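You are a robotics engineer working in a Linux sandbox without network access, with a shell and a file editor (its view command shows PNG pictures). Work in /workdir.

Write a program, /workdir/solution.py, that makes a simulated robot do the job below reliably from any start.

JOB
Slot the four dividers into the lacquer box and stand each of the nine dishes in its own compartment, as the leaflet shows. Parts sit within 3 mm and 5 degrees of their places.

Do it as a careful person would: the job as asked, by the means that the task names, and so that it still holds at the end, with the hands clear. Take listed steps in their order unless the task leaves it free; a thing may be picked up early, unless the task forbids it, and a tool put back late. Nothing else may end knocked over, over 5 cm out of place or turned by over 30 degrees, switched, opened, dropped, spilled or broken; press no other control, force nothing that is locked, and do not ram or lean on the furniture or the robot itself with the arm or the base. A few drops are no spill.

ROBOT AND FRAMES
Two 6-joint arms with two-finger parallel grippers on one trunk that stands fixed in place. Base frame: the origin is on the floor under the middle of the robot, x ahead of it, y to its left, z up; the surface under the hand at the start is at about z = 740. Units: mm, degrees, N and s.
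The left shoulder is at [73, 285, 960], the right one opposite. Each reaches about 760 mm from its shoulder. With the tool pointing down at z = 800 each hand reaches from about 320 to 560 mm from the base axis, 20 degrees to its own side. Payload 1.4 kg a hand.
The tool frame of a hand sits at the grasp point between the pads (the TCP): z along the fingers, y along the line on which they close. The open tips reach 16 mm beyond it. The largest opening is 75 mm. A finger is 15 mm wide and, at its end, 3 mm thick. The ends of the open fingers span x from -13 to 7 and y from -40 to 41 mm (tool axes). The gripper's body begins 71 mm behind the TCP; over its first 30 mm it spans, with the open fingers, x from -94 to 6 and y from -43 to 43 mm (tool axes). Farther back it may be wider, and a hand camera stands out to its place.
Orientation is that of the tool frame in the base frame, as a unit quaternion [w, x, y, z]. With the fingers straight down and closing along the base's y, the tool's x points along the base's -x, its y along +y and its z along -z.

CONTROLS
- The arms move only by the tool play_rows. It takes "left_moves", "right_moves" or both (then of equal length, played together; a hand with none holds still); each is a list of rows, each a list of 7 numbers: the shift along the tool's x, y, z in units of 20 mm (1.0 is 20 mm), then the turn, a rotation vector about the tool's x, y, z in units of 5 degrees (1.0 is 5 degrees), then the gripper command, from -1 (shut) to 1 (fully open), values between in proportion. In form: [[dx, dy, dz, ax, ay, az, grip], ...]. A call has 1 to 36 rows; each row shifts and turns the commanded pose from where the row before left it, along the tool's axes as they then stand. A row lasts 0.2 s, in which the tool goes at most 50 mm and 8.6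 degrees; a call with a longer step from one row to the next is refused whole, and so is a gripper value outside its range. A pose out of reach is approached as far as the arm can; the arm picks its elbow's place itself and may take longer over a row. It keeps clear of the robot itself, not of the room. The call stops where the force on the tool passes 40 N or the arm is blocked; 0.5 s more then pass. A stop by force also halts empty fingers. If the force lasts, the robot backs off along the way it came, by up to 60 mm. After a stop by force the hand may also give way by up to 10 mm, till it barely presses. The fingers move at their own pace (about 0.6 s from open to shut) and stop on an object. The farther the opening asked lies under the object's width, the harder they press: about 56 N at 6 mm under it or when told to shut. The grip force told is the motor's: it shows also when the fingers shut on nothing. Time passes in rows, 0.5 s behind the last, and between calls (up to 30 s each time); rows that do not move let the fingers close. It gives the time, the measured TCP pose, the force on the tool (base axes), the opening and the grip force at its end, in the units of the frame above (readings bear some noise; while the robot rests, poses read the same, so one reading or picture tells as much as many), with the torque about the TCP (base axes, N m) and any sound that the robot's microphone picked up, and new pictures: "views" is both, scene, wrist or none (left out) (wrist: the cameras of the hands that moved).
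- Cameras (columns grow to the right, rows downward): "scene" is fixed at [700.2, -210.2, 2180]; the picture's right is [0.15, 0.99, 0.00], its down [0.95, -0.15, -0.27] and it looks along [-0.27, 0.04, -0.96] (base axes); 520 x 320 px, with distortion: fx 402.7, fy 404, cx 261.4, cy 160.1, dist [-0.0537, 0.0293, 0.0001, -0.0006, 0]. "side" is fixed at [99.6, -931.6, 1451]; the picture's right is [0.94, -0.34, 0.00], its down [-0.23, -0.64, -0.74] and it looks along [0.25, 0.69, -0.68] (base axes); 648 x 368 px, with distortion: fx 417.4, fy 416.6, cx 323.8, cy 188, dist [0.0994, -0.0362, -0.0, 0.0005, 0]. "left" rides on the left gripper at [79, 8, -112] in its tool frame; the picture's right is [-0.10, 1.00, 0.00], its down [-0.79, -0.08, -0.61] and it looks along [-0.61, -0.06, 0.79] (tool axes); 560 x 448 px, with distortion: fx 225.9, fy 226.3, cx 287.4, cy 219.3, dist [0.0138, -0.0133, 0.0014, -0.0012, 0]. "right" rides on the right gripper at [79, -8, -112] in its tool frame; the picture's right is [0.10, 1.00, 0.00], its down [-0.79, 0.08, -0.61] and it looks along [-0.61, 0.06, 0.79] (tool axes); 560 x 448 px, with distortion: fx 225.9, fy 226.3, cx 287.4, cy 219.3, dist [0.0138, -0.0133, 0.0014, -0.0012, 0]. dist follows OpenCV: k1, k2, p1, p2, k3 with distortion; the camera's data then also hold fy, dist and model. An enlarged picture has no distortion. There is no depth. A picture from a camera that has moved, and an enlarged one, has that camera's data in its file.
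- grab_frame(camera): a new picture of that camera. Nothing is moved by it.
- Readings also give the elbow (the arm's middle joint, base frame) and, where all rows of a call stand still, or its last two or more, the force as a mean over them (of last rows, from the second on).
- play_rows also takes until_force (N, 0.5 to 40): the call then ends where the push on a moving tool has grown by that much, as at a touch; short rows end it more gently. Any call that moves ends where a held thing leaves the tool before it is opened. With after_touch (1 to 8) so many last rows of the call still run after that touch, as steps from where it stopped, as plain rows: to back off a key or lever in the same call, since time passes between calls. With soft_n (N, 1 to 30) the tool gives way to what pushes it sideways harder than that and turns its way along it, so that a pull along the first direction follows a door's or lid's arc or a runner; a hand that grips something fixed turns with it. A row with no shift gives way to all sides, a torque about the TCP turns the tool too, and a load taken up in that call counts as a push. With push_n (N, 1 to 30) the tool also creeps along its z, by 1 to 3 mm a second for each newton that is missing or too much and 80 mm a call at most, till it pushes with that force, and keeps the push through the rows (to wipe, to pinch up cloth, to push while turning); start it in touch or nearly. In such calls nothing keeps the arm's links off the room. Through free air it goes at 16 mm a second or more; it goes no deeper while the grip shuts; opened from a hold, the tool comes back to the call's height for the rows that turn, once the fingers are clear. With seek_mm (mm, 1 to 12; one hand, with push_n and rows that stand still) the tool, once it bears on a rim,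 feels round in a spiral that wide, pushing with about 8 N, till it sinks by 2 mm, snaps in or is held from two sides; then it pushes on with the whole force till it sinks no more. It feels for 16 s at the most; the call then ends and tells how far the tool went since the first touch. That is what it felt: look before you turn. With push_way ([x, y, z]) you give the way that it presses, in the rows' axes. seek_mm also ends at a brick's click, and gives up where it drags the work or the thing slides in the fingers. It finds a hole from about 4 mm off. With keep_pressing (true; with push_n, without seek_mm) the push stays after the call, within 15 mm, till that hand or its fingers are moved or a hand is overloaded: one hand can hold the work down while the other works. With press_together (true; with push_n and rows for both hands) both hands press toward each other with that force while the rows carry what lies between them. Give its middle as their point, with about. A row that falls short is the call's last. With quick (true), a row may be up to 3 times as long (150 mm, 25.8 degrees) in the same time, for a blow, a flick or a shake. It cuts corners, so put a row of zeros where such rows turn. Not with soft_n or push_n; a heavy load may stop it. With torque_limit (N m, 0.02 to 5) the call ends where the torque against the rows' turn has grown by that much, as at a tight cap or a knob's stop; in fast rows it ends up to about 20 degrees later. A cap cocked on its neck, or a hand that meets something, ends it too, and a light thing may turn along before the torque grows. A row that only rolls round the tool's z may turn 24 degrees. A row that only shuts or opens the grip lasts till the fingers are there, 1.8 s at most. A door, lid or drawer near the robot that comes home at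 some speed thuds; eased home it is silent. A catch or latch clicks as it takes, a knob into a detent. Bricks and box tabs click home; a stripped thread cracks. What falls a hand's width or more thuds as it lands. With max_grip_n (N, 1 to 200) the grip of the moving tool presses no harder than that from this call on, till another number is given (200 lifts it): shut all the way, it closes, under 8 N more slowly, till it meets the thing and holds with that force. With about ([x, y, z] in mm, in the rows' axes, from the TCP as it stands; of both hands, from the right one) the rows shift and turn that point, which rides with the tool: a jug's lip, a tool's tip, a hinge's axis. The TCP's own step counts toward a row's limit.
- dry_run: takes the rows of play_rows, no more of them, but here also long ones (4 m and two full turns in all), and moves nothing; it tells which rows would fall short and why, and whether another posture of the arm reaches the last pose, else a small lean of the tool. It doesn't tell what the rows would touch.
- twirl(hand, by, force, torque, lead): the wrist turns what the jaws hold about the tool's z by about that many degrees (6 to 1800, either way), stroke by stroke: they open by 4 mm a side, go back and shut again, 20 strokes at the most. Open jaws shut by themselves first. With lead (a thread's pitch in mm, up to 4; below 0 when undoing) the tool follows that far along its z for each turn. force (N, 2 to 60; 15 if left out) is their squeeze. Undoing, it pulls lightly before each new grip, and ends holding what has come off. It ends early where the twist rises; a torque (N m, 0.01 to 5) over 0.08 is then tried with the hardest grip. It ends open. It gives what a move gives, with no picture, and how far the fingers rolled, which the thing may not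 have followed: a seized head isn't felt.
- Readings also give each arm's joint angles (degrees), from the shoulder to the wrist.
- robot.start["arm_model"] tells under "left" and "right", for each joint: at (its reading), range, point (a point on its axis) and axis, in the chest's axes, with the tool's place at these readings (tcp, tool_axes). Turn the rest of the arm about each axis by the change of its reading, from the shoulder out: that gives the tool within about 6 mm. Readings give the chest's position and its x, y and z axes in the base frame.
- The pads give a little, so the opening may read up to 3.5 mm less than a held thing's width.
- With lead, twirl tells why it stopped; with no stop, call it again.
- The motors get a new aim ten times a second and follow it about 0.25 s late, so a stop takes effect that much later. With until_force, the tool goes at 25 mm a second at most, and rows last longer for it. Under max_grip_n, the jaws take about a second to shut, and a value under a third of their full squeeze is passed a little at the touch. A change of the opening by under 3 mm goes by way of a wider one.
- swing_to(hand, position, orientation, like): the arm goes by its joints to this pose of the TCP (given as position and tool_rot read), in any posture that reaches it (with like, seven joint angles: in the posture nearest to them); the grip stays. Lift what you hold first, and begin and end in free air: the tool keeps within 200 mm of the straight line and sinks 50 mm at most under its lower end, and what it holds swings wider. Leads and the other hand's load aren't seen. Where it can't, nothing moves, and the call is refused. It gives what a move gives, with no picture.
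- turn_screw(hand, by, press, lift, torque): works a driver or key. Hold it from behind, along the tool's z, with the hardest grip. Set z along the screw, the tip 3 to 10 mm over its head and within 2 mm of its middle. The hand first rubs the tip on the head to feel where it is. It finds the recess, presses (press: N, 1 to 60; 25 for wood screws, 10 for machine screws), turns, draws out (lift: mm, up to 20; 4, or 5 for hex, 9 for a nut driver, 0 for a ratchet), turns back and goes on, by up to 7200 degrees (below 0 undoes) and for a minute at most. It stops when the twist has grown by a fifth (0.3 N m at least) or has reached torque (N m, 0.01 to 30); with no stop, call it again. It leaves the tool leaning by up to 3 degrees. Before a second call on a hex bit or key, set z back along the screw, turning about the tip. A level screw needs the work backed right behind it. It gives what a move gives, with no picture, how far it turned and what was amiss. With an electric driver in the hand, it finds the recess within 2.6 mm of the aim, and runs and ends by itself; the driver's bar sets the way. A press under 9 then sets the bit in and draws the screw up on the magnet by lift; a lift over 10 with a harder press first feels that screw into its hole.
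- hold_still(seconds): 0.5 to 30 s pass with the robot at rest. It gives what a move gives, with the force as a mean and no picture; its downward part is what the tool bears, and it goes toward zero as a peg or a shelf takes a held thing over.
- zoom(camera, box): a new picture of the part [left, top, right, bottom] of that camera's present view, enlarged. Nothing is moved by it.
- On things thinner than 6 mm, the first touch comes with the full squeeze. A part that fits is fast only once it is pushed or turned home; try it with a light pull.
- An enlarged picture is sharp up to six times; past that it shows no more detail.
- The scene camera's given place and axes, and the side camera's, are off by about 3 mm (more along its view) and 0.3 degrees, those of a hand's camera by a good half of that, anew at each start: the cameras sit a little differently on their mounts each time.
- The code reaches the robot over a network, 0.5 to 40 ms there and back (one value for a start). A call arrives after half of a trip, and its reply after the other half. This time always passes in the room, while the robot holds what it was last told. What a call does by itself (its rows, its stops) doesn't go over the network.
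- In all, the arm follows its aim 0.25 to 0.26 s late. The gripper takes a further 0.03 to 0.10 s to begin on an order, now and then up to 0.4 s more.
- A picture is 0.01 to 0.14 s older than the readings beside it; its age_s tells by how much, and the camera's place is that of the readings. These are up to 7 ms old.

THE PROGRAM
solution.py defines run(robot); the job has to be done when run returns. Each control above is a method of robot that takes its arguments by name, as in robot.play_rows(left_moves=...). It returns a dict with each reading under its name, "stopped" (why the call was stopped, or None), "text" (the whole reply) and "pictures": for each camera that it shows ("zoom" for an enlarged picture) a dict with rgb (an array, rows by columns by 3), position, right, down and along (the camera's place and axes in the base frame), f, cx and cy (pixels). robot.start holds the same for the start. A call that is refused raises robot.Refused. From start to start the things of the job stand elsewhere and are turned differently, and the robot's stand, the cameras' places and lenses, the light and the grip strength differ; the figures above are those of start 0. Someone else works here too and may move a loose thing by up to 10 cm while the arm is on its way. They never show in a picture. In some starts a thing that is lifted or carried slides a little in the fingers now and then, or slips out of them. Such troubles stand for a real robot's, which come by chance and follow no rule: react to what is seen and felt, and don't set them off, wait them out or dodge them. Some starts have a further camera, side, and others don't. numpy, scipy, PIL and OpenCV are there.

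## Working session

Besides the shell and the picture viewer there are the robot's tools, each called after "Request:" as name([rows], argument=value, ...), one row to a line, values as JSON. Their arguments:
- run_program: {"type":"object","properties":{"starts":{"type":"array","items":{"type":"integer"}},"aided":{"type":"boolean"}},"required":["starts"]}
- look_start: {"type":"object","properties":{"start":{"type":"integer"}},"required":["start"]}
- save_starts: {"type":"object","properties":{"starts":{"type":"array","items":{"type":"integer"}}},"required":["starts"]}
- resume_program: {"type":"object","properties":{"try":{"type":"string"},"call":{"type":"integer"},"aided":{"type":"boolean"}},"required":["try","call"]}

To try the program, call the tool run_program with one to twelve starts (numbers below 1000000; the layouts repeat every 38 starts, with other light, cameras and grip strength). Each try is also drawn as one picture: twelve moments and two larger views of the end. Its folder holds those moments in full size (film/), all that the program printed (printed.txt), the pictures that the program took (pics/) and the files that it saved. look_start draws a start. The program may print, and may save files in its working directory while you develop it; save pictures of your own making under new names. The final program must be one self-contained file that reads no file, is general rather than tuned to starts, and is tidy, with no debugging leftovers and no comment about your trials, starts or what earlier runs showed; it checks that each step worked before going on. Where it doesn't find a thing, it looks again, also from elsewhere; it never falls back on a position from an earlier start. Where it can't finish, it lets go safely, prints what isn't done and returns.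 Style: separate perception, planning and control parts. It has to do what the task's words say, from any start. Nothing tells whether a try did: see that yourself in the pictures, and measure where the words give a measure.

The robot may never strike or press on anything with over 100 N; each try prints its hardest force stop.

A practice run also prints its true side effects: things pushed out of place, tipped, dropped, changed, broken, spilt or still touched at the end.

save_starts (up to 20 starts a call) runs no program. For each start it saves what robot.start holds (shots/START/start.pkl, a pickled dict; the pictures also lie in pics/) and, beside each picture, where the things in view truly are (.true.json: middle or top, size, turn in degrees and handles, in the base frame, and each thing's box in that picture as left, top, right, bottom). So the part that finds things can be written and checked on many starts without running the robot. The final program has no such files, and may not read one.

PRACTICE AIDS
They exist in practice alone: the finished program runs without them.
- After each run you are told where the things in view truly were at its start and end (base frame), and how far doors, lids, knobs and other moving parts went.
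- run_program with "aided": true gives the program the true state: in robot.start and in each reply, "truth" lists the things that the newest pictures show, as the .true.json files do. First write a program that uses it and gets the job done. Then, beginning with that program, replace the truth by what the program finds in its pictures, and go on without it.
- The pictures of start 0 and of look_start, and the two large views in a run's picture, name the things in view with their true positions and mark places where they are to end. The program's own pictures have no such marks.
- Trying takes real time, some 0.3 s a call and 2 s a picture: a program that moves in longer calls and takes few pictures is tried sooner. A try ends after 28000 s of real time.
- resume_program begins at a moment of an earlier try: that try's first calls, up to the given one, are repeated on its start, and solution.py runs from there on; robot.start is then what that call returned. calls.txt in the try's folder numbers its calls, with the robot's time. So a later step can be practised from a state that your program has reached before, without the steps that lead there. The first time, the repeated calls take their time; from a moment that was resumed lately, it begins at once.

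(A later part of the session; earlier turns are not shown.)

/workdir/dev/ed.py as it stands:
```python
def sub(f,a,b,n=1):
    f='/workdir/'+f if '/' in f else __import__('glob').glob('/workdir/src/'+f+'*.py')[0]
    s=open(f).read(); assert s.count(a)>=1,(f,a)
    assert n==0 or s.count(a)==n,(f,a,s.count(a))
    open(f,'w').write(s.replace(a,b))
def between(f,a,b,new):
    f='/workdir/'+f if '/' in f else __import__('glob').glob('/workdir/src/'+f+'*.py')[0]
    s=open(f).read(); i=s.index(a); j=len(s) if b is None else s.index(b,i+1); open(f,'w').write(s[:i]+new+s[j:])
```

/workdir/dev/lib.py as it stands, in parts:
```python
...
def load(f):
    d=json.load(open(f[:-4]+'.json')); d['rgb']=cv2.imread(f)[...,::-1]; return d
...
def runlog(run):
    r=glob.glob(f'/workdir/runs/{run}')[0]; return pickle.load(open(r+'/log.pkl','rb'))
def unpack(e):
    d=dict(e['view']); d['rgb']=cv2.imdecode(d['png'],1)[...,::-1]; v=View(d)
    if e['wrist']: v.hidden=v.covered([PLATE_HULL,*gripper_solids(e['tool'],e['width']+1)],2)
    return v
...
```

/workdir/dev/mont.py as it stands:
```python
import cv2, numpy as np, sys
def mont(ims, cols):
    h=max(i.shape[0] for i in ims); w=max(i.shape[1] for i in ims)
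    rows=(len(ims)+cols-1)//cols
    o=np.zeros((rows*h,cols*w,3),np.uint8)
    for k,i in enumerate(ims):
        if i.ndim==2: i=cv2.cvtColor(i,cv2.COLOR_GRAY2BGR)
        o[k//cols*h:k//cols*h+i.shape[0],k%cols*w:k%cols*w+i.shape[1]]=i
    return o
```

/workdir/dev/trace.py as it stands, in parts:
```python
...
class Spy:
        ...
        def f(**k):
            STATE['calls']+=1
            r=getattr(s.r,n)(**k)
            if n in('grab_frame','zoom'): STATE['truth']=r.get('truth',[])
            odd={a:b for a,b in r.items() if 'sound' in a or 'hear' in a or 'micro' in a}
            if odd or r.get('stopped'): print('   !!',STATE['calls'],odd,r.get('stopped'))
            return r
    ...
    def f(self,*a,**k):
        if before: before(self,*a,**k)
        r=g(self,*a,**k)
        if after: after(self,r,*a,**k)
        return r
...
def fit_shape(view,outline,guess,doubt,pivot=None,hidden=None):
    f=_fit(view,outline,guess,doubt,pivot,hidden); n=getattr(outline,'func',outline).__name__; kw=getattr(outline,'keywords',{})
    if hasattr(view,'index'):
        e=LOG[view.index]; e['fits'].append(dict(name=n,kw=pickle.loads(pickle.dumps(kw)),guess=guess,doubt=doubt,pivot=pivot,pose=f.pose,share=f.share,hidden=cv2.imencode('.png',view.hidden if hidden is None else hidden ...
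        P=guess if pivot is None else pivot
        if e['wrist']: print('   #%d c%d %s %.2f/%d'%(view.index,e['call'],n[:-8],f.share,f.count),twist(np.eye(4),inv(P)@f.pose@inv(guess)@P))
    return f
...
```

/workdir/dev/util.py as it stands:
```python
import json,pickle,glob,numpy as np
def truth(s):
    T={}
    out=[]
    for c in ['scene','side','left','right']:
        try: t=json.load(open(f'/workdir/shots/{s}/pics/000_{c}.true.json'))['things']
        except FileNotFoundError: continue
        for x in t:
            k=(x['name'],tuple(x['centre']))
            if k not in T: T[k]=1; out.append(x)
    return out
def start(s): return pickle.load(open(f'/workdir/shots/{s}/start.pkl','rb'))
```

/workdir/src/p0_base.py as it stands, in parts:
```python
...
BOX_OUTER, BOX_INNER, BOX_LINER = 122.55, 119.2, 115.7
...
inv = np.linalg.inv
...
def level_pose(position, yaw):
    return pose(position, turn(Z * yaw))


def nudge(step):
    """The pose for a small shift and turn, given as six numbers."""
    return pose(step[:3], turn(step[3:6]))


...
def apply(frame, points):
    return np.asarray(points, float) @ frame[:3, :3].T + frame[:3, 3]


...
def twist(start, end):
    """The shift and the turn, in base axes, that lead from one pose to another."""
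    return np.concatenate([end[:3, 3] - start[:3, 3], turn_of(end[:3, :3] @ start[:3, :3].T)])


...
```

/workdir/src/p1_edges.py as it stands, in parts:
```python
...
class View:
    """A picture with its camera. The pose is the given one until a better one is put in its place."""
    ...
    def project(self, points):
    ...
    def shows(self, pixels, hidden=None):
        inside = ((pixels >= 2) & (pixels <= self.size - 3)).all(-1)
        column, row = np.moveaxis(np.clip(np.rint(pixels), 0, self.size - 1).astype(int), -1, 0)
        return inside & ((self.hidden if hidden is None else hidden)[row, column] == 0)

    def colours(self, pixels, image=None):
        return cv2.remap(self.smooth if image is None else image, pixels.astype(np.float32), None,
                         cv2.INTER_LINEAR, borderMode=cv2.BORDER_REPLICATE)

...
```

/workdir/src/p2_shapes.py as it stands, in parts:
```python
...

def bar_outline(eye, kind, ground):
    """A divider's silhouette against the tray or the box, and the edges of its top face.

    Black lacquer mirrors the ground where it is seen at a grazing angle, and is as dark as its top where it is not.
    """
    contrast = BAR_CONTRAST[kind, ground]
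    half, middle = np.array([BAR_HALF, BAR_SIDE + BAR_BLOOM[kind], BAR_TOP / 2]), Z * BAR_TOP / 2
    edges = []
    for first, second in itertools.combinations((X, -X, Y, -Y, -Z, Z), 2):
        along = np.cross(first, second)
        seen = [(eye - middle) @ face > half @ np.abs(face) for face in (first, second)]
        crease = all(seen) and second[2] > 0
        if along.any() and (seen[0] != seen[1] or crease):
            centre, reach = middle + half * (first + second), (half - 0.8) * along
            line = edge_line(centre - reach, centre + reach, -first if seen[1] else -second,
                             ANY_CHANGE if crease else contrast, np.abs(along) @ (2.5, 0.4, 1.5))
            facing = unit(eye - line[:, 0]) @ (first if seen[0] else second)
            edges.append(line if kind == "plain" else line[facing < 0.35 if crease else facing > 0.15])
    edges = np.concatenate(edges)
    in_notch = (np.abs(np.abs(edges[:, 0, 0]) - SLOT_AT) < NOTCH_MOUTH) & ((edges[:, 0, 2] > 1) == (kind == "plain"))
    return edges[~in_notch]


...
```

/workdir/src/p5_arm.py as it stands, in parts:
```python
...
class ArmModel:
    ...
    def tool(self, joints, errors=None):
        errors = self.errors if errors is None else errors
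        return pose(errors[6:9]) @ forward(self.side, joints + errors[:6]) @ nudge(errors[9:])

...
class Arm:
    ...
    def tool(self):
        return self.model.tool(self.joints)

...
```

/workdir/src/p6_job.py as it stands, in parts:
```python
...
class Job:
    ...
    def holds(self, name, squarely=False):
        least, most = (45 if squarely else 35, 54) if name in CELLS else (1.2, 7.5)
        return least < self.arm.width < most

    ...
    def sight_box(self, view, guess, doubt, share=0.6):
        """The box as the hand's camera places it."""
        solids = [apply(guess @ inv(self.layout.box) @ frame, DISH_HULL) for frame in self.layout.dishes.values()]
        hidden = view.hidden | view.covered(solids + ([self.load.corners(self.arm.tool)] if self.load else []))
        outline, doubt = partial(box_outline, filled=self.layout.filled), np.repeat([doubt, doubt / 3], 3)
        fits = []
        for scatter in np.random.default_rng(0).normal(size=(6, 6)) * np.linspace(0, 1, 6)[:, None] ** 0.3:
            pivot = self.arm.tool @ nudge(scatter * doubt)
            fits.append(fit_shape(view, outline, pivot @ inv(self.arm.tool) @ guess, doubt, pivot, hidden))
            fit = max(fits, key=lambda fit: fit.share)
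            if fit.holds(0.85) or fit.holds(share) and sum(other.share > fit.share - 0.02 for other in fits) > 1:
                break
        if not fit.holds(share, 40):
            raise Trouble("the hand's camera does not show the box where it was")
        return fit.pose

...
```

View /workdir/dev/a.png

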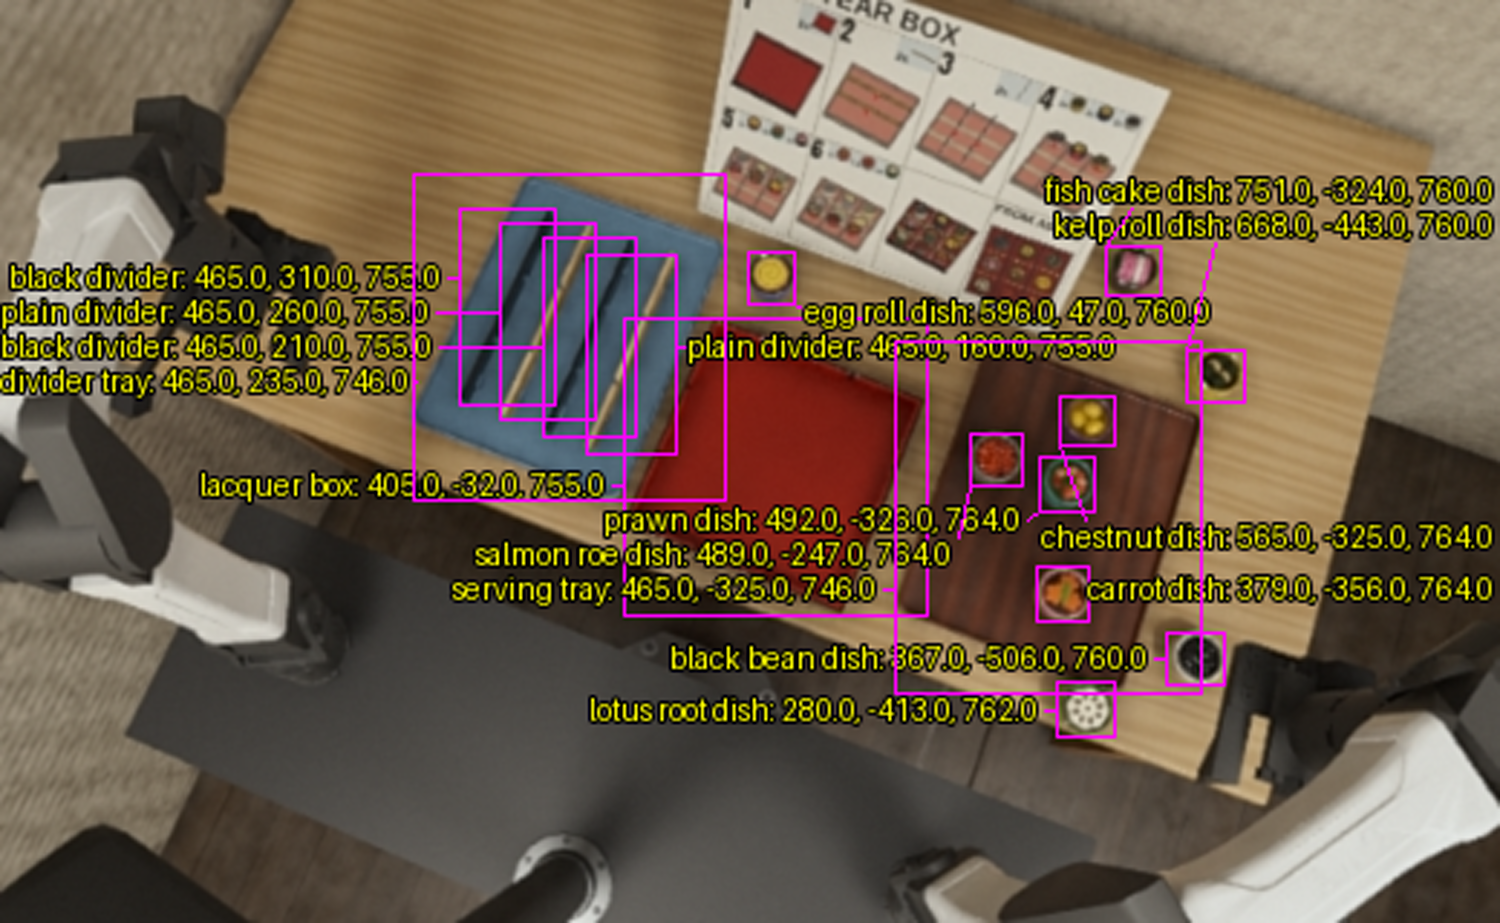

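```bash
cd /workdir/dev && cat > t89.py <<'EOF'
from lib import *
rows=[]
for run in ('047_start139','047_start150','045_start148','035_start116'):
    L=runlog(run); row=[]
    for q in (2,3,1):
        best=None
        for e in L:
            if not e['wrist'] or e['box'] is None or e['view']['f']>300: continue
            W=e['box']@level_pose((0,0,0),90*q); v=View(dict(e['view'],rgb=np.zeros((448,560,3),np.uint8))) if 0 else None
            eye=apply(inv(W),e['view']['position'])-[BOX_OUTER,0,15]
            s=eye[0]/np.linalg.norm(eye)**2
            if s>0.001: best=(best or [])+[(s,e,W)]
        im=np.zeros((75,620,3),np.uint8); top=0
        for s,e,W in sorted(best or [],key=lambda b:-b[0])[:14]:
            v=unpack(e); y,z=np.meshgrid(np.linspace(-124,124,620),np.linspace(30,0,75))
            p=v.project(apply(W,np.stack([0*y+BOX_OUTER,y,z],-1))); sc=s*v.shows(p).mean()**3
            if sc>top: top=sc; im=(v.colours(p,v.rgb)[...,::-1]*1.5).clip(0,255).astype(np.uint8)*v.shows(p)[...,None]
        row.append(np.pad(im,((4,4),(4,4),(0,0))))
    rows.append(np.hstack(row))
cv2.imwrite('a.png',np.vstack(rows))
EOF
python3 t89.py
```

```text
(no output)
```

View /workdir/dev/a.png

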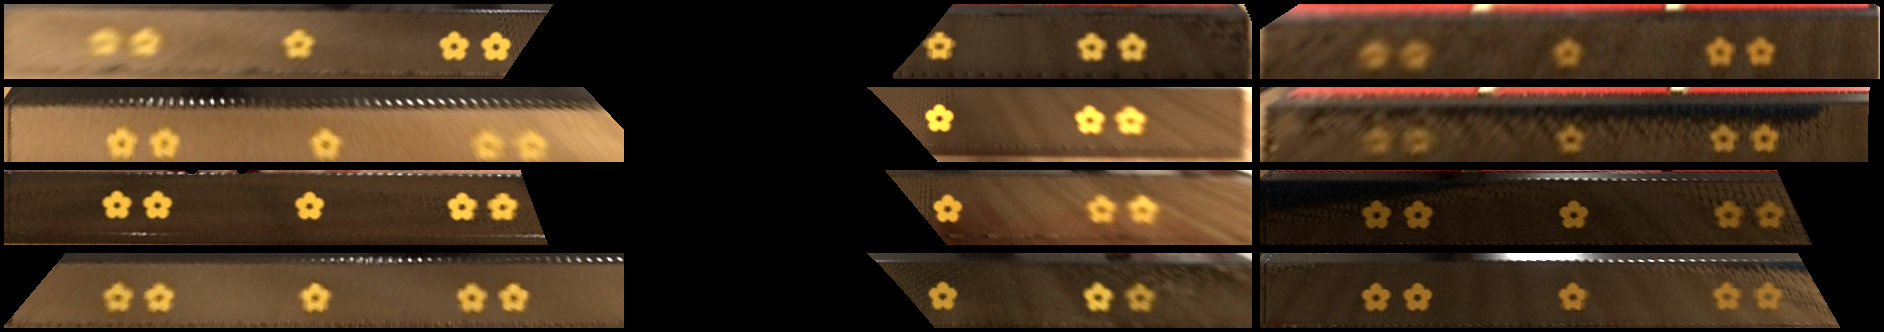

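```bash
cd /workdir && grep -n "FETCH_BAR plain c99" -A62 runs/047_start143/printed.txt | cut -d- -f2- | sed -E 's/step \[[^]]*\] //; s/  +/ /g' | cut -c1-120
```

```text
78:FETCH_BAR plain c99
 PLAN spin 0 left lean -5 cost 0.1 firm 1 yaw 0 at [-55. 0. 17.] via None
 #30 c101 bar 0.94/243 [ 0.51 2.19 -1.72 0.04 0.01 -0.13]
 #31 c103 bar 1.00/241 [-1.02 0.5 0. 0. 0. 0.08]
 miss [-1.52 1.05 0.31 0.04 0.04 0.01] F [-0. -0. -1.]
 miss [0.72 0.37 0.68 0.24 0.31 0.03] F [ 2. -1. 0.]
 #32 c106 bar 1.00/177 [-0.17 -0.69 0. -0. 0. 0.04]
 grip 0 -> 4.2
 miss [-0.66 -0.12 -0.64 -0.07 -0.21 -0.08] F [ 0. 1. -1.]
 miss [-1.56 -0.34 -0.72 -0.12 -0.03 0.12] F [ 1. -1. 1.]
DELIVER_BAR plain c109
 #34 c112 bar 0.99/99 [ 0.47 0.14 0.17 0.28 -0.84 0.08]
 #34 c112 bar 0.99/99 [ 0.45 0.22 1.52 0.19 -0.84 0.07]
 #34 c112 bar 0.99/99 [ 0.45 0.22 1.51 0.2 -7.82 0.06]
 #34 c112 bar 0.90/88 [0.89 0.29 2.59 0.21 1.6 0.35]
 #33 c111 box 0.78/455 [ 0.72 0.06 6.11 -1.69 0.25 0.27]
 #33 c111 box 0.78/455 [-2.4 -2.44 7.83 -0.66 0.75 0.26]
 miss [-2.88 0.29 -1.24 -0.02 0.42 -0.18] F [ 0. -0. -0.]
 miss [-1.47 -0.18 -1.75 0. 0.21 -0.32] F [ 1. -1. 0.]
 #35 c115 box 0.82/335 [-1.07 0.38 -0.89 0.16 -0.07 -0.15]
 #35 c115 box 0.82/335 [-2.24 -0.5 -0.23 0.55 0.1 -0.15]
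 miss [-1.17 1.2 -0.25 0.46 -0.13 -0.1 ] F [ 0. -1. -0.]
 miss [-0.59 0.59 -0.34 0.46 -0.13 -0.15] F [ 0. -1. -1.]
 #36 c118 box 0.81/344 [ 0.25 0.03 -0.23 0.08 0.05 -0.08]
 #36 c118 box 0.81/344 [-0.92 -0.86 0.43 0.46 0.22 -0.07]
 miss [-0.28 0.96 8.06 0.67 -0.05 -0.07] F [-2. 2. 1.]
 miss [ 4.73 2.22 10.66 -0.1 0.04 -0.02] F [-0. -1. 5.]
 #37 c121 box 0.92/331 [ 1.07 0.04 -5.33 1.48 0.06 -0.11]
 miss [-0.44 0.42 -0.09 0.79 -0.62 -0.04] F [-1. -1. 0.]
 INSERTED False
 #39 c125 bar 0.98/99 [ 0.02 0.16 0.16 0.31 -0.05 0.13]
 #39 c125 bar 0.99/99 [ 0.02 0.24 1.46 0.24 -0.04 0.13]
 #39 c125 bar 0.96/99 [-0.09 0.21 0.81 0.24 -5.92 0.06]
 #39 c125 bar 0.91/87 [0.5 0.34 2.9 0.24 2.14 0.43]
 #38 c124 box 0.80/455 [ 1.28 0.28 6.09 -1.68 0.29 0.25]
 #38 c124 box 0.80/455 [-1.84 -2.21 7.82 -0.65 0.78 0.23]
 miss [-1.49 1.19 0.04 0.14 0.17 -0.2 ] F [ 2. -1. -1.]
 #40 c127 box 0.82/348 [-1.15 -0.09 -0.99 0.22 -0.06 -0.11]
 #40 c127 box 0.82/348 [-2.32 -0.97 -0.34 0.61 0.11 -0.11]
 miss [-0.28 0.23 0.61 -0.09 -0.49 0.11] F [-2. 2. 0.]
 #41 c129 box 0.81/345 [ 0.3 0.73 -0.02 0.06 -0. -0.1 ]
 #41 c129 box 0.81/345 [-0.88 -0.15 0.64 0.44 0.18 -0.11]
 miss [ 0.74 0.07 -0.03 -0.11 -0.2 0.11] F [ 0. -1. 0.]
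 miss [ 6.82 2.05 0.26 -1.29 -0.72 -0.27] F [-1. 1. 0.]
 #42 c132 box 0.92/307 [ 1.77 -1.67 -6.07 1.54 0.42 -0.16]
 miss [-2.1 0.24 1.06 0.96 -0.34 -0.04] F [-2. 3. -1.]
 INSERTED False
 #44 c136 bar 0.98/99 [0.04 0.07 0.14 0.29 0.09 0.1 ]
 #44 c136 bar 0.99/99 [0.04 0.14 1.31 0.22 0.09 0.1 ]
 #44 c136 bar 0.98/99 [ 0.04 0.14 1.33 0.22 -6.9 0.09]
 #44 c136 bar 0.89/88 [0.23 0.18 1.92 0.23 4.47 0.23]
 #43 c135 box 0.79/455 [ 1.25 1.18 6.03 -1.7 0.1 0.1 ]
 #43 c135 box 0.78/454 [-1.87 -1.32 7.76 -0.66 0.59 0.09]
 miss [-2.39 0.24 0.29 -0.06 0.33 0.07] F [-1. 1. -2.]
 miss [-1.12 -0.32 0.09 0.01 0.19 0.02] F [-1. 1. -1.]
 #45 c139 box 0.82/343 [-0.94 -0.78 -1.1 0.25 0.21 -0. ]
 #45 c139 box 0.81/344 [-2.12 -1.66 -0.45 0.64 0.38 -0. ]
 miss [-1.64 0.21 -0.22 0.27 0.03 0.01] F [-2. 1. -1.]
 miss [-1.31 -0.21 -0.22 0.29 0.02 0.03] F [0. 2. 0.]
 miss [-1.64 0.27 -0.22 0.27 0.02 0.01] F [-0. 1. 1.]
 miss [-1.94 0.61 -0.21 0.27 0.03 0.08] F [-1. 1. 1.]
 #46 c144 box 0.82/339 [ 0.68 0.79 0.01 0.07 -0.06 -0.07]
 #46 c144 box 0.82/339 [-0.51 -0.1 0.66 0.46 0.11 -0.07]
```

```bash
cd /workdir/dev && cat > t90.py <<'EOF'
from lib import *
out=[]; shares=[]
for r in sorted(glob.glob('/workdir/runs/04[567]*')):
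    L=pickle.load(open(r+'/log.pkl','rb'))
    for i,e in enumerate(L):
        fs=[f for f in e['fits'] if f['name']=='box_outline']
        if e['wrist'] and fs and e['call']>66 and fs[0]['doubt'][0]==4:
            s=max(f['share'] for f in fs); shares.append(s)
            if .55<s<.88: out.append((r.split('/')[-1],i,s,dict(e,fits=fs)))
print(len(shares),np.percentile(shares,[1,2,5,10,25,50]),len(out))
pickle.dump(out,open('cache/boxlow.pkl','wb'))
EOF
python3 t90.py
cat > t91.py <<'EOF'
from lib import *
n=0;t=time.time()
for r,i,s,e in pickle.load(open('cache/boxlow.pkl','rb')):
    v=unpack(e); f0=e['fits'][0]; old=max(e['fits'],key=lambda f:f['share']); hid=cv2.imdecode(f0['hidden'],0); tool=e['tool']; guess=f0['guess']
    ol=partial(box_outline,**f0['kw']); D=np.repeat([4,4/3],3)
    base=fit_shape(v,ol,old['pose'],D/10,tool,hid)
    fits=[fit_shape(v,ol,guess,D*.35,tool,hid)]
    for sc in np.random.default_rng(0).normal(size=(8,6)):
        pv=tool@nudge(sc*D*.6); fits.append(fit_shape(v,ol,pv@inv(tool)@guess,D*.5,pv,hid))
    b=max(fits,key=lambda f:f.share); T=lambda P:twist(np.eye(4),inv(tool)@P@inv(guess)@tool).round(1)
    d=np.abs(T(b.pose)-T(old['pose']))[:3].max(); d0=np.abs(T(fits[0].pose)-T(old['pose']))[:3].max()
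    if d>2 and b.share>base.share+.01: print(r[-3:],i,'old %.2f/%.2f'%(s,base.share),T(old['pose']),'narrow %.2f'%fits[0].share,T(fits[0].pose)[:3],'best %.2f'%b.share,T(b.pose))
print(time.time()-t)
EOF
python3 t91.py
```

```text
530 [0.77 0.8  0.82 0.85 0.89 0.93] 107
132 145 old 0.86/0.89 [ 1.9 -1.  -1.8 -1.7  0.5 -0.3] narrow 0.90 [1.5 0.5 0.7] best 0.91 [ 1.6  0.6  0.8  0.   0.1 -0.2]
143 33 old 0.78/0.78 [ 0.7  0.1  6.1 -1.7  0.3  0.3] narrow 0.84 [ 0.8 -0.1 -1.5] best 0.84 [ 0.8 -0.1 -1.5  0.2  0.4  0.3]
143 38 old 0.80/0.79 [ 1.3  0.3  6.1 -1.7  0.3  0.3] narrow 0.84 [ 1.3  0.2 -1.4] best 0.84 [ 1.3  0.2 -1.4  0.2  0.4  0.3]
143 43 old 0.79/0.79 [ 1.2  1.2  6.  -1.7  0.1  0.1] narrow 0.84 [ 1.3  1.  -1.4] best 0.84 [ 1.3  1.  -1.4  0.1  0.3  0.1]
49.51945233345032
```

```bash
cd /workdir/dev && python3 - <<'EOF'
from ed import *
between('p6','''        outline, doubt = partial(box_outline, filled=self.layout.filled)''','''        if not fit.holds(share, 40):''','''        fit = fit_box(view, self.layout.filled, guess, doubt, self.arm.tool, hidden, share)
''')
sub('p2','''def bar_outline(eye''','''def fit_box(view, filled, guess, doubt, tool, hidden, share):
    """Fit the box in a hand's view. The rim's many parallel edges allow false fits, so a poor one has to recur to count."""
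    outline, doubt, chance = partial(box_outline, filled=filled), np.repeat([doubt, doubt / 3], 3), np.random.default_rng(0)
    fits = []
    for scatter, width in ((0, 1), (0, 0.35), (0.6, 1), (0.75, 1), (0.85, 1), (0.95, 1), (1, 1)):
        pivot = tool @ nudge(chance.normal(size=6) * scatter * doubt)
        fits.append(fit_shape(view, outline, pivot @ inv(tool) @ guess, width * doubt, pivot, hidden))
        best = [fit for fit in fits if all(fit.share > other.share - 0.02 for other in fits)]
        if best[0].holds(share if len(best) > 2 else 0.85):
            break
    return best[0]


def bar_outline(eye''')
EOF
cat > t92.py <<'EOF'
from lib import *
n=0;t=time.time(); N=0
for r in sorted(glob.glob('/workdir/runs/04[57]*'))[int(sys.argv[1])::2]:
  L=pickle.load(open(r+'/log.pkl','rb'))
  for i,e in enumerate(L):
    fs=[f for f in e['fits'] if f['name']=='box_outline']
    if not e['wrist'] or len(fs)<2: continue
    v=unpack(e); f0=fs[0]; old=max(fs,key=lambda f:f['share']); hid=cv2.imdecode(f0['hidden'],0); tool=e['tool']; guess=f0['guess']; N+=1
    b=fit_box(v,f0['kw']['filled'],guess,f0['doubt'][0],tool,hid,.6); T=lambda P:twist(np.eye(4),inv(tool)@P@inv(guess)@tool).round(1)
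    if np.abs(T(b.pose)-T(old['pose']))[:3].max()>3 and max(b.share,old['share'])>.6 and abs(b.share-old['share'])>.025: print(r[-3:],i,e['call'],f0['doubt'][0],'old %.2f'%old['share'],T(old['pose']),'new %.2f'%b.share,T(b.pose))
print(N,time.time()-t)
EOF
python3 t92.py 0 > o0.txt & python3 t92.py 1; wait; cat o0.txt
```

```text
158 183 647 1.5 old 0.62 [-2.9  2.2  4.3 -0.2  0.1 -0.1] new 0.80 [ 0.2 -0.9 -0.5 -0.   0.3  0.2]
143 33 111 4.0 old 0.78 [ 0.7  0.1  6.1 -1.7  0.3  0.3] new 0.84 [ 0.8 -0.1 -1.5  0.2  0.4  0.3]
143 38 124 4.0 old 0.80 [ 1.3  0.3  6.1 -1.7  0.3  0.3] new 0.84 [ 1.3  0.2 -1.4  0.2  0.4  0.3]
143 43 135 4.0 old 0.79 [ 1.2  1.2  6.  -1.7  0.1  0.1] new 0.84 [ 1.3  1.  -1.4  0.1  0.3  0.1]
183 29.772767305374146
115 18.646618127822876
```

```bash
cd /workdir; ls; ls src dev | head -150; wc -l src/*.py
```

```text
dev
pics
runs
shots
solution.py
src
start0
dev:
a.png
b.png
bars.py
base0.py
build.py
cache
crop.py
drop.py
drop2.py
e.py
e1.py
e2.py
e3.py
ed.py
exp.py
exp1.py
exp2.py
exp3.py
exp4.py
exp_fine.py
far.py
fartest.py
g1.py
g2.py
g3.py
g4.py
k.py
kin0.py
lib.py
lint.py
m0.png
m12.png
m24.png
m36.png
mklooks.py
mont.py
o0.txt
o1.txt
ov.py
ov.sh
poses3.pkl
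raketest.py
resume.py
rk.sh
rows.npy
show.py
src_020
src_023
src_024
src_bak_0030
src_bak_2010
src_bak_2200
src_bak_2350
stretch.py
sum.sh
t1.py
t10.py
t11.py
t12.py
t13.py
t14.py
t15.py
t16.py
t17.py
t18.py
t2.py
t20.py
t21.py
t22.py
t23.py
t24.py
t25.py
t26.py
t3.py
t30.py
t31.py
t32.py
t33.py
t34.py
t35.py
t36.py
t37.py
t38.py
t39.py
t4.py
t40.py
t41.py
t42.py
t43.py
t44.py
t45.py
t46.py
t47.py
t48.py
t49.py
t5.py
t50.py
t51.py
t52.py
t53.py
t54.py
t55.py
t56.py
t57.py
t58.py
t59.py
t6.py
t60.py
t61.py
t62.py
t63.py
t64.py
t7.py
t70.py
t71.py
t72.py
t73.py
t74.py
t75.py
t76.py
t77.py
t8.py
t80.py
t81.py
t82.py
t83.py
t84.py
t85.py
t86.py
t87.py
t88.py
t89.py
t9.py
t90.py
t91.py
t92.py
trace.py
util.py
view0.py

src:
p0_base.py
p1_edges.py
p2_shapes.py
p3_survey.py
p4_plan.py
p5_arm.py
p6_job.py
   163 src/p0_base.py
   162 src/p1_edges.py
   188 src/p2_shapes.py
   270 src/p3_survey.py
   462 src/p4_plan.py
   204 src/p5_arm.py
   585 src/p6_job.py
  2034 total
```

```bash
cd /workdir; cat dev/build.py; cat src/p0_base.py src/p1_edges.py
```

```text
import glob,sys,pickle,base64
def part(a):
    if '@' in a:
        run,call=a.split('@'); d=pickle.load(open(f'/workdir/runs/{run}/saves.pkl','rb'))[int(call)]
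        return "import base64\nSAVED=pickle.loads(base64.b64decode(%r))\n"%base64.b64encode(pickle.dumps(d))+open('/workdir/dev/resume.py').read()
    return open('/workdir/dev/'+a+'.py').read()
parts=[open(f).read() for f in sorted(glob.glob('/workdir/src/p*.py'))]+[part(a) for a in sys.argv[1:]]
open('/workdir/solution.py','w').write('\n\n\n'.join(p.strip('\n') for p in parts)+'\n')
compile(open('/workdir/solution.py').read(),'solution.py','exec')
"""Fill the New Year box: four dividers into their slots, then nine dishes into their compartments.

The fixed camera gives the layout of the table. The hand cameras give the true pose of the hand, the box and
the held part, by fitting the known shapes to edges in the picture, and every fine move is closed over them.
Lengths are in mm, angles in degrees, poses are 4 x 4 matrices.
"""
import itertools
from dataclasses import dataclass, field, replace
from functools import partial

import cv2
import numpy as np
from scipy.optimize import least_squares
from scipy.sparse.csgraph import dijkstra
from scipy.spatial.transform import Rotation

# ======================================================================================================
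# The parts, the robot and plain geometry
# ======================================================================================================

TABLE_Z, TRAY_Z = 740.0, 744.0
WORK_AREA = ((60, -720), (980, 620))
WALL_Y = 660.0                              # the wall on the robot's left is no nearer than this

# The box's frame lies in the middle of its underside, with x toward the back row.
BOX_OUTER, BOX_INNER, BOX_LINER = 122.55, 119.2, 115.7
BOX_TOP, BOX_FLOOR = 30.0, 7.0
SLOT_AT, SLOT_HALF = 39.5, 2.8

# A divider's frame lies in the middle of its lower edge, with x along it.
BAR_HALF, BAR_SIDE, BAR_TOP = 118.5, 2.5, 23.0
NOTCH_MOUTH = 4.9
BAR_CLIP = ((78, -7, 0), (100, 7, 9))       # the tray holds each end in such a clip

# A dish's frame lies in the middle of its foot.
DISH_RADIUS, DISH_MOUTH, DISH_RIM, DISH_TOP = 25.7, 22.7, 35.5, 40.0
DISH_HIP, DISH_FOOT = (24.3, 7.7), (19.0, 0.2)      # radius and height of the wall's lower edge and of the foot ring
DISH_MIDDLE = np.array([0.0, 0.0, 26.0])            # where the pads take it
DISH_WEIGHT = 0.8
FALLEN = 8.0                                        # tilted by more than this, it does not stand on its foot

# The leaflet's frame lies in the middle of its lower edge, with x toward its back.
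LEAFLET_HALF, LEAFLET_LENGTH, LEAFLET_LEAN = 210.0, 297.0, 27.0

# The arm: first axis, shoulder offset, upper arm, forearm (with its crank), wrist link and wrist centre to TCP.
ARM_ROOT = {"left": np.array([60.0, 300.0, 960.0]), "right": np.array([60.0, -300.0, 960.0])}
SHOULDER, UPPER_ARM, FOREARM, CRANK, WRIST = 20.0, 264.0, 252.24, 13.76, 74.0
WRIST_TO_TCP = np.array([44.0, 0.0, 166.33])
JOINT_MIN = np.array([-148.0, -88.0, CRANK, -88.0, -88.0, -118.0])
JOINT_MAX = np.array([148.0, 118.0, 175.0, 88.0, 88.0, 118.0])
TOOL_DOWN = np.diag([-1.0, 1.0, -1.0])
FULL_OPENING = 75.0
HAND_CAMERA = np.array([82.0, 0.0, -116.0])
ARM_PLATE = ((-65, -420, 833), (166, 420, 893))     # the arms stand on it; the robot keeps 9 mm clear of it

# A finger in sections, from its tip up: z, least x and thickness. Its edge toward the camera is straight.
FINGER = np.array([[16, -6, 3], [0, -22, 6], [-20, -45, 12], [-45, -95, 21], [-57, -95, 24]], float)
FINGER_FRONT = 6.5

X, Y, Z = np.eye(3)
inv = np.linalg.inv


def turn(vector):
    """Rotation matrices from rotation vectors."""
    return Rotation.from_rotvec(np.array(vector, float), degrees=True).as_matrix()


def turn_of(matrix):
    """The rotation vector of a rotation or a pose."""
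    return Rotation.from_matrix(np.array(matrix[..., :3, :3])).as_rotvec(degrees=True)


def pose(position=(0, 0, 0), rotation=np.eye(3)):
    position = np.asarray(position, float)
    result = np.zeros(np.broadcast_shapes(position.shape[:-1], rotation.shape[:-2]) + (4, 4))
    result[..., :3, :3], result[..., :3, 3], result[..., 3, 3] = rotation, position, 1.0
    return result


def level_pose(position, yaw):
    return pose(position, turn(Z * yaw))


def nudge(step):
    """The pose for a small shift and turn, given as six numbers."""
    return pose(step[:3], turn(step[3:6]))


def raised(frame, height):
    return pose(Z * height) @ frame


def apply(frame, points):
    return np.asarray(points, float) @ frame[:3, :3].T + frame[:3, 3]


def bearing(vector):
    return np.degrees(np.arctan2(vector[1], vector[0]))


def yaw_of(frame):
    return bearing(frame[:3, 0])


def tilt_of(frame):
    return np.degrees(np.arccos(np.clip(frame[2, 2], -1, 1)))


def distance(first, second):
    return np.linalg.norm((first - second)[:3, 3])


def upright(dish):
    """The pose of a dish if it were set upright about its middle."""
    return pose(apply(dish, DISH_MIDDLE) - DISH_MIDDLE)


def unit(vectors):
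    return vectors / (np.linalg.norm(vectors, axis=-1, keepdims=True) + 1e-12)


def circle(count):
    angles = np.arange(count) * 2 * np.pi / count
    return np.stack([np.cos(angles), np.sin(angles), 0 * angles], -1)


def forward(side, joints):
    """The tool's pose for the joints: swing, shoulder, elbow, wrist pitch, wrist side, roll."""
    swing, shoulder, elbow, pitch, sideways, roll = joints
    links = np.radians([shoulder, shoulder + elbow - CRANK, shoulder + elbow + pitch])
    lengths = np.array([UPPER_ARM, FOREARM, WRIST])
    plane, nod, tip, spin = turn([Z * swing, Y * (shoulder + elbow + pitch - 180), X * sideways, Z * roll])
    wrist = ARM_ROOT[side] + plane @ [SHOULDER + lengths @ np.sin(links), 0, lengths @ np.cos(links)]
    rotation = plane @ nod @ tip @ spin @ TOOL_DOWN
    return pose(wrist + rotation @ WRIST_TO_TCP, rotation)


def inverse(side, tool):
    """The joints for one or many tool poses; NaN where the arm is too short."""
    wrist = tool[..., :3, 3] - tool[..., :3, :3] @ WRIST_TO_TCP - ARM_ROOT[side]
    swing = np.arctan2(wrist[..., 1], wrist[..., 0])
    hand = turn(-np.degrees(swing)[..., None] * Z) @ tool[..., :3, :3] @ TOOL_DOWN
    nod = np.arctan2(hand[..., 0, 2], hand[..., 2, 2])
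    sideways = -np.arcsin(np.clip(hand[..., 1, 2], -1, 1))
    roll = np.arctan2(hand[..., 1, 0], hand[..., 1, 1])
    out = np.hypot(wrist[..., 0], wrist[..., 1]) - SHOULDER + WRIST * np.sin(nod)
    up = wrist[..., 2] + WRIST * np.cos(nod)
    cosine = (out ** 2 + up ** 2 - UPPER_ARM ** 2 - FOREARM ** 2) / (2 * UPPER_ARM * FOREARM)
    bend = np.arccos(np.where(np.abs(cosine) <= 1, cosine, np.nan))
    shoulder = np.arctan2(out, up) - np.arctan2(FOREARM * np.sin(bend), UPPER_ARM + FOREARM * np.cos(bend))
    elbow = bend + np.radians(CRANK)
    return np.degrees(np.stack([swing, shoulder, elbow, nod - shoulder - elbow + np.pi, sideways, roll], -1))


def twist(start, end):
    """The shift and the turn, in base axes, that lead from one pose to another."""
    return np.concatenate([end[:3, 3] - start[:3, 3], turn_of(end[:3, :3] @ start[:3, :3].T)])


def joint_jacobian(place, joints):
    here = place(joints)
    return np.stack([twist(here, place(joints + 0.01 * axis)) for axis in np.eye(6)], 1) / 0.01
# ======================================================================================================
# Perception: pictures, and shapes fitted to their edges
# ======================================================================================================

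class View:
    """A picture with its camera. The pose is the given one until a better one is put in its place."""

    def __init__(self, picture):
        self.rgb = picture["rgb"].astype(np.float32)
        self.smooth = cv2.GaussianBlur(self.rgb, (0, 0), 0.7)
        self.size = np.array(self.rgb.shape[1::-1])
        left, _, right = np.linalg.svd(np.column_stack([picture["right"], picture["down"], picture["along"]]))
        self.pose = self.given = pose(picture["position"], left @ right)
        self.focal = np.array([picture["f"], picture.get("fy", picture["f"])])
        self.centre = np.array([picture["cx"], picture["cy"]])
        self.distortion = np.asarray(picture.get("dist", np.zeros(5)), float)
        self.hidden = np.zeros(self.rgb.shape[:2], np.uint8)

    def project(self, points):
        local = (np.asarray(points, float) - self.pose[:3, 3]) @ self.pose[:3, :3]
        x, y = np.moveaxis(local[..., :2] / np.maximum(local[..., 2:], 0.5), -1, 0)
        k1, k2, p1, p2, k3 = self.distortion
        r2 = x * x + y * y
        gain = 1 + r2 * (k1 + r2 * (k2 + r2 * k3))
        bent = np.stack([x * gain + 2 * p1 * x * y + p2 * (r2 + 2 * x * x),
                         y * gain + 2 * p2 * x * y + p1 * (r2 + 2 * y * y)], -1)
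        return np.where((r2 < 3)[..., None], bent, np.stack([x, y], -1)) * self.focal + self.centre

    def on_plane(self, pixels, height):
        """Where the rays through these pixels meet a level plane."""
        flat = (np.asarray(pixels, float).reshape(-1, 1, 2) - self.centre) / self.focal
        flat = cv2.undistortPoints(flat, np.eye(3), self.distortion).reshape(-1, 2)
        rays = np.column_stack([flat, np.ones(len(flat))]) @ self.pose[:3, :3].T
        return self.pose[:3, 3] + rays * ((height - self.pose[2, 3]) / rays[:, 2:])

    def shows(self, pixels, hidden=None):
        inside = ((pixels >= 2) & (pixels <= self.size - 3)).all(-1)
        column, row = np.moveaxis(np.clip(np.rint(pixels), 0, self.size - 1).astype(int), -1, 0)
        return inside & ((self.hidden if hidden is None else hidden)[row, column] == 0)

    def colours(self, pixels, image=None):
        return cv2.remap(self.smooth if image is None else image, pixels.astype(np.float32), None,
                         cv2.INTER_LINEAR, borderMode=cv2.BORDER_REPLICATE)

    def covered(self, solids, margin=3):
        """The part of the picture that these convex solids cover."""
        mask = np.zeros_like(self.hidden)
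        for corners in solids:
            ahead = corners[(corners - self.pose[:3, 3]) @ self.pose[:3, 2] > 8]
            if len(ahead) > 2:
                outline = cv2.convexHull(np.rint(self.project(ahead)).astype(np.int32))
                cv2.fillConvexPoly(mask, outline, 1)
                cv2.polylines(mask, [outline], True, 1, 2 * margin)
        return mask


# An edge sample is four vectors: its place, the edge's direction, the side toward which the colour measure
# grows, and that measure as weights on red, green and blue. ANY_CHANGE takes every change of colour.
REDNESS, BLUENESS, WOODINESS = np.array([1.0, -1.0, 0.0]), np.array([-0.6, 0.0, 1.0]), np.array([0.7, 0.0, -0.7])
LIGHTNESS, GLOW, ANY_CHANGE = np.array([0.0, 1.0, 0.0]), np.array([1.0, 0.0, 0.0]), np.zeros(3)


def edge_samples(places, along, toward, measure):
    return np.stack(np.broadcast_arrays(np.asarray(places, float), along, toward, measure), 1)


def edge_line(start, end, toward, measure, spacing=3.0):
    start, end = np.array(start, float), np.array(end, float)
    count = max(2, int(round(np.linalg.norm(end - start) / spacing)) + 1)
    return edge_samples(np.linspace(start, end, count), unit(end - start), toward, measure)


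def moved_edges(frame, edges):
    result = edges.copy()
    result[:, :3] = edges[:, :3] @ frame[:3, :3].T
    result[:, 0] += frame[:3, 3]
    return result


@dataclass
class Fit:
    pose: np.ndarray
    share: float        # of the edge samples in view, the part that lies on an edge of the picture
    count: int          # edge samples in view

    def holds(self, share, count=20):
        return self.share >= share and self.count >= count


def edge_candidates(view, pixels, normals, measures, reach, hidden, keep=5):
    """Offsets along each normal at which the picture has an edge of the right kind, and a weight for each."""
    steps = np.arange(-np.ceil(reach) - 1.5, np.ceil(reach) + 1.6, 0.5)
    across = pixels[:, None] + steps[:, None] * normals[:, None]
    beside = normals[:, None, ::-1] * [1, -1]
    profile = sum(view.colours(across + k * beside) for k in (-1, 0, 1)) / 3
    slope = profile[:, 4:] - profile[:, :-4]
    strength = np.where(measures.any(1)[:, None], np.einsum("nsc,nc->ns", slope, measures),
                        0.7 * np.linalg.norm(slope, axis=2))
    before, here, after = strength[:, :-2], strength[:, 1:-1], strength[:, 2:]
    peaks = np.where((here >= before) & (here > after) & view.shows(across[:, 3:-3], hidden), here, 0)
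    offsets = steps[3:-3] + 0.25 * (before - after) / np.minimum(before - 2 * here + after, -1e-6) * (peaks > 0)
    best = np.argsort(-peaks, axis=1)[:, :keep]
    peaks = np.maximum(np.take_along_axis(peaks, best, 1) - 3, 0)
    return np.take_along_axis(offsets, best, 1), peaks / (peaks + 8)


def anneal(starts, jacobian, offsets, weights, so_far, widths):
    """Pull each start onto the candidates by soft assignment; give the best step and each sample's support.

    Steps are in units of the guess's uncertainty, so the prior on the whole step is a unit normal.
    """
    steps = starts
    trust = min(1.0, 80 / len(jacobian))
    pairs = (jacobian[:, :, None] * jacobian[:, None]).reshape(len(jacobian), -1)
    for width in widths:
        near = weights * np.exp(-0.5 * ((offsets - (steps @ jacobian.T)[..., None]) / width) ** 2)
        near *= trust / width ** 2 / (near.sum(-1, keepdims=True) + 0.15)
        normal = (near.sum(-1) @ pairs).reshape(-1, 6, 6) + np.eye(6)
        steps = np.linalg.solve(normal, ((near * offsets).sum(-1) @ jacobian - so_far)[..., None])[..., 0]
    support = (weights * np.exp(-0.5 * ((offsets - (steps @ jacobian.T)[..., None]) / (1.5 * widths[-1])) ** 2)).max(-1)
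    best = np.argmax(2 * trust * support.sum(1) - 0.5 * ((steps + so_far) ** 2).sum(1))
    return steps[best], support[best]


def fit_shape(view, outline, guess, doubt, pivot=None, hidden=None):
    """Move a shape from its guessed pose onto the picture's edges.

    outline(eye) gives the shape's edge samples as seen from eye, both in the shape's frame. doubt tells how far
    the guess may be off, as a shift and a turn along the axes of pivot (the shape's own frame by default).
    """
    pivot = guess if pivot is None else pivot
    doubt, rest = np.asarray(doubt, float), inv(pivot) @ guess
    scatter = np.random.default_rng(0).normal(size=(48, 6)) * np.linspace(0, 1.6, 48)[:, None] ** 0.5
    state, result = np.zeros(6), Fit(guess, 0.0, 0)

    def placed(amounts):
        return pivot @ nudge(amounts * doubt) @ rest

    for spread in (1.0, 0.2, 0.0):
        frame = placed(state)
        edges = outline(apply(inv(frame), view.pose[:3, 3]))
        edges = edges[view.shows(view.project(apply(frame, edges[:, 0])), hidden)]
        if len(edges) < 6:
            return Fit(guess, 0.0, len(edges))
        places, along, toward, measures = edges.transpose(1, 0, 2)
        pixels = view.project(apply(frame, places))
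        normals = unit(view.project(apply(frame, places + 0.1 * along)) - pixels)[:, ::-1] * [1, -1]
        normals *= np.sign(((view.project(apply(frame, places + 0.1 * toward)) - pixels) * normals).sum(1))[:, None]
        jacobian = np.stack([((view.project(apply(placed(state + 0.01 * axis), places)) - pixels) * normals).sum(1)
                             for axis in np.eye(6)], 1) / 0.01
        unsure = spread * np.percentile(np.linalg.norm(jacobian, axis=1), 90)
        offsets, weights = edge_candidates(view, pixels, normals, measures, min(3 + 3 * unsure, 70), hidden)
        widths = np.geomspace(1 + 0.6 * unsure, 0.6 + 0.06 * unsure, 8 if spread else 4)
        step, support = anneal(scatter[:48 if spread else 1] * spread, jacobian, offsets, weights, state, widths)
        state = state + step
        result = Fit(placed(state), float(np.mean(support > 0.2)), len(edges))
    return result


def best_fit(view, outline, guesses, doubt):
    return max((fit_shape(view, outline, guess, doubt) for guess in guesses),
               key=lambda fit: fit.share, default=Fit(np.eye(4), 0.0, 0))
```

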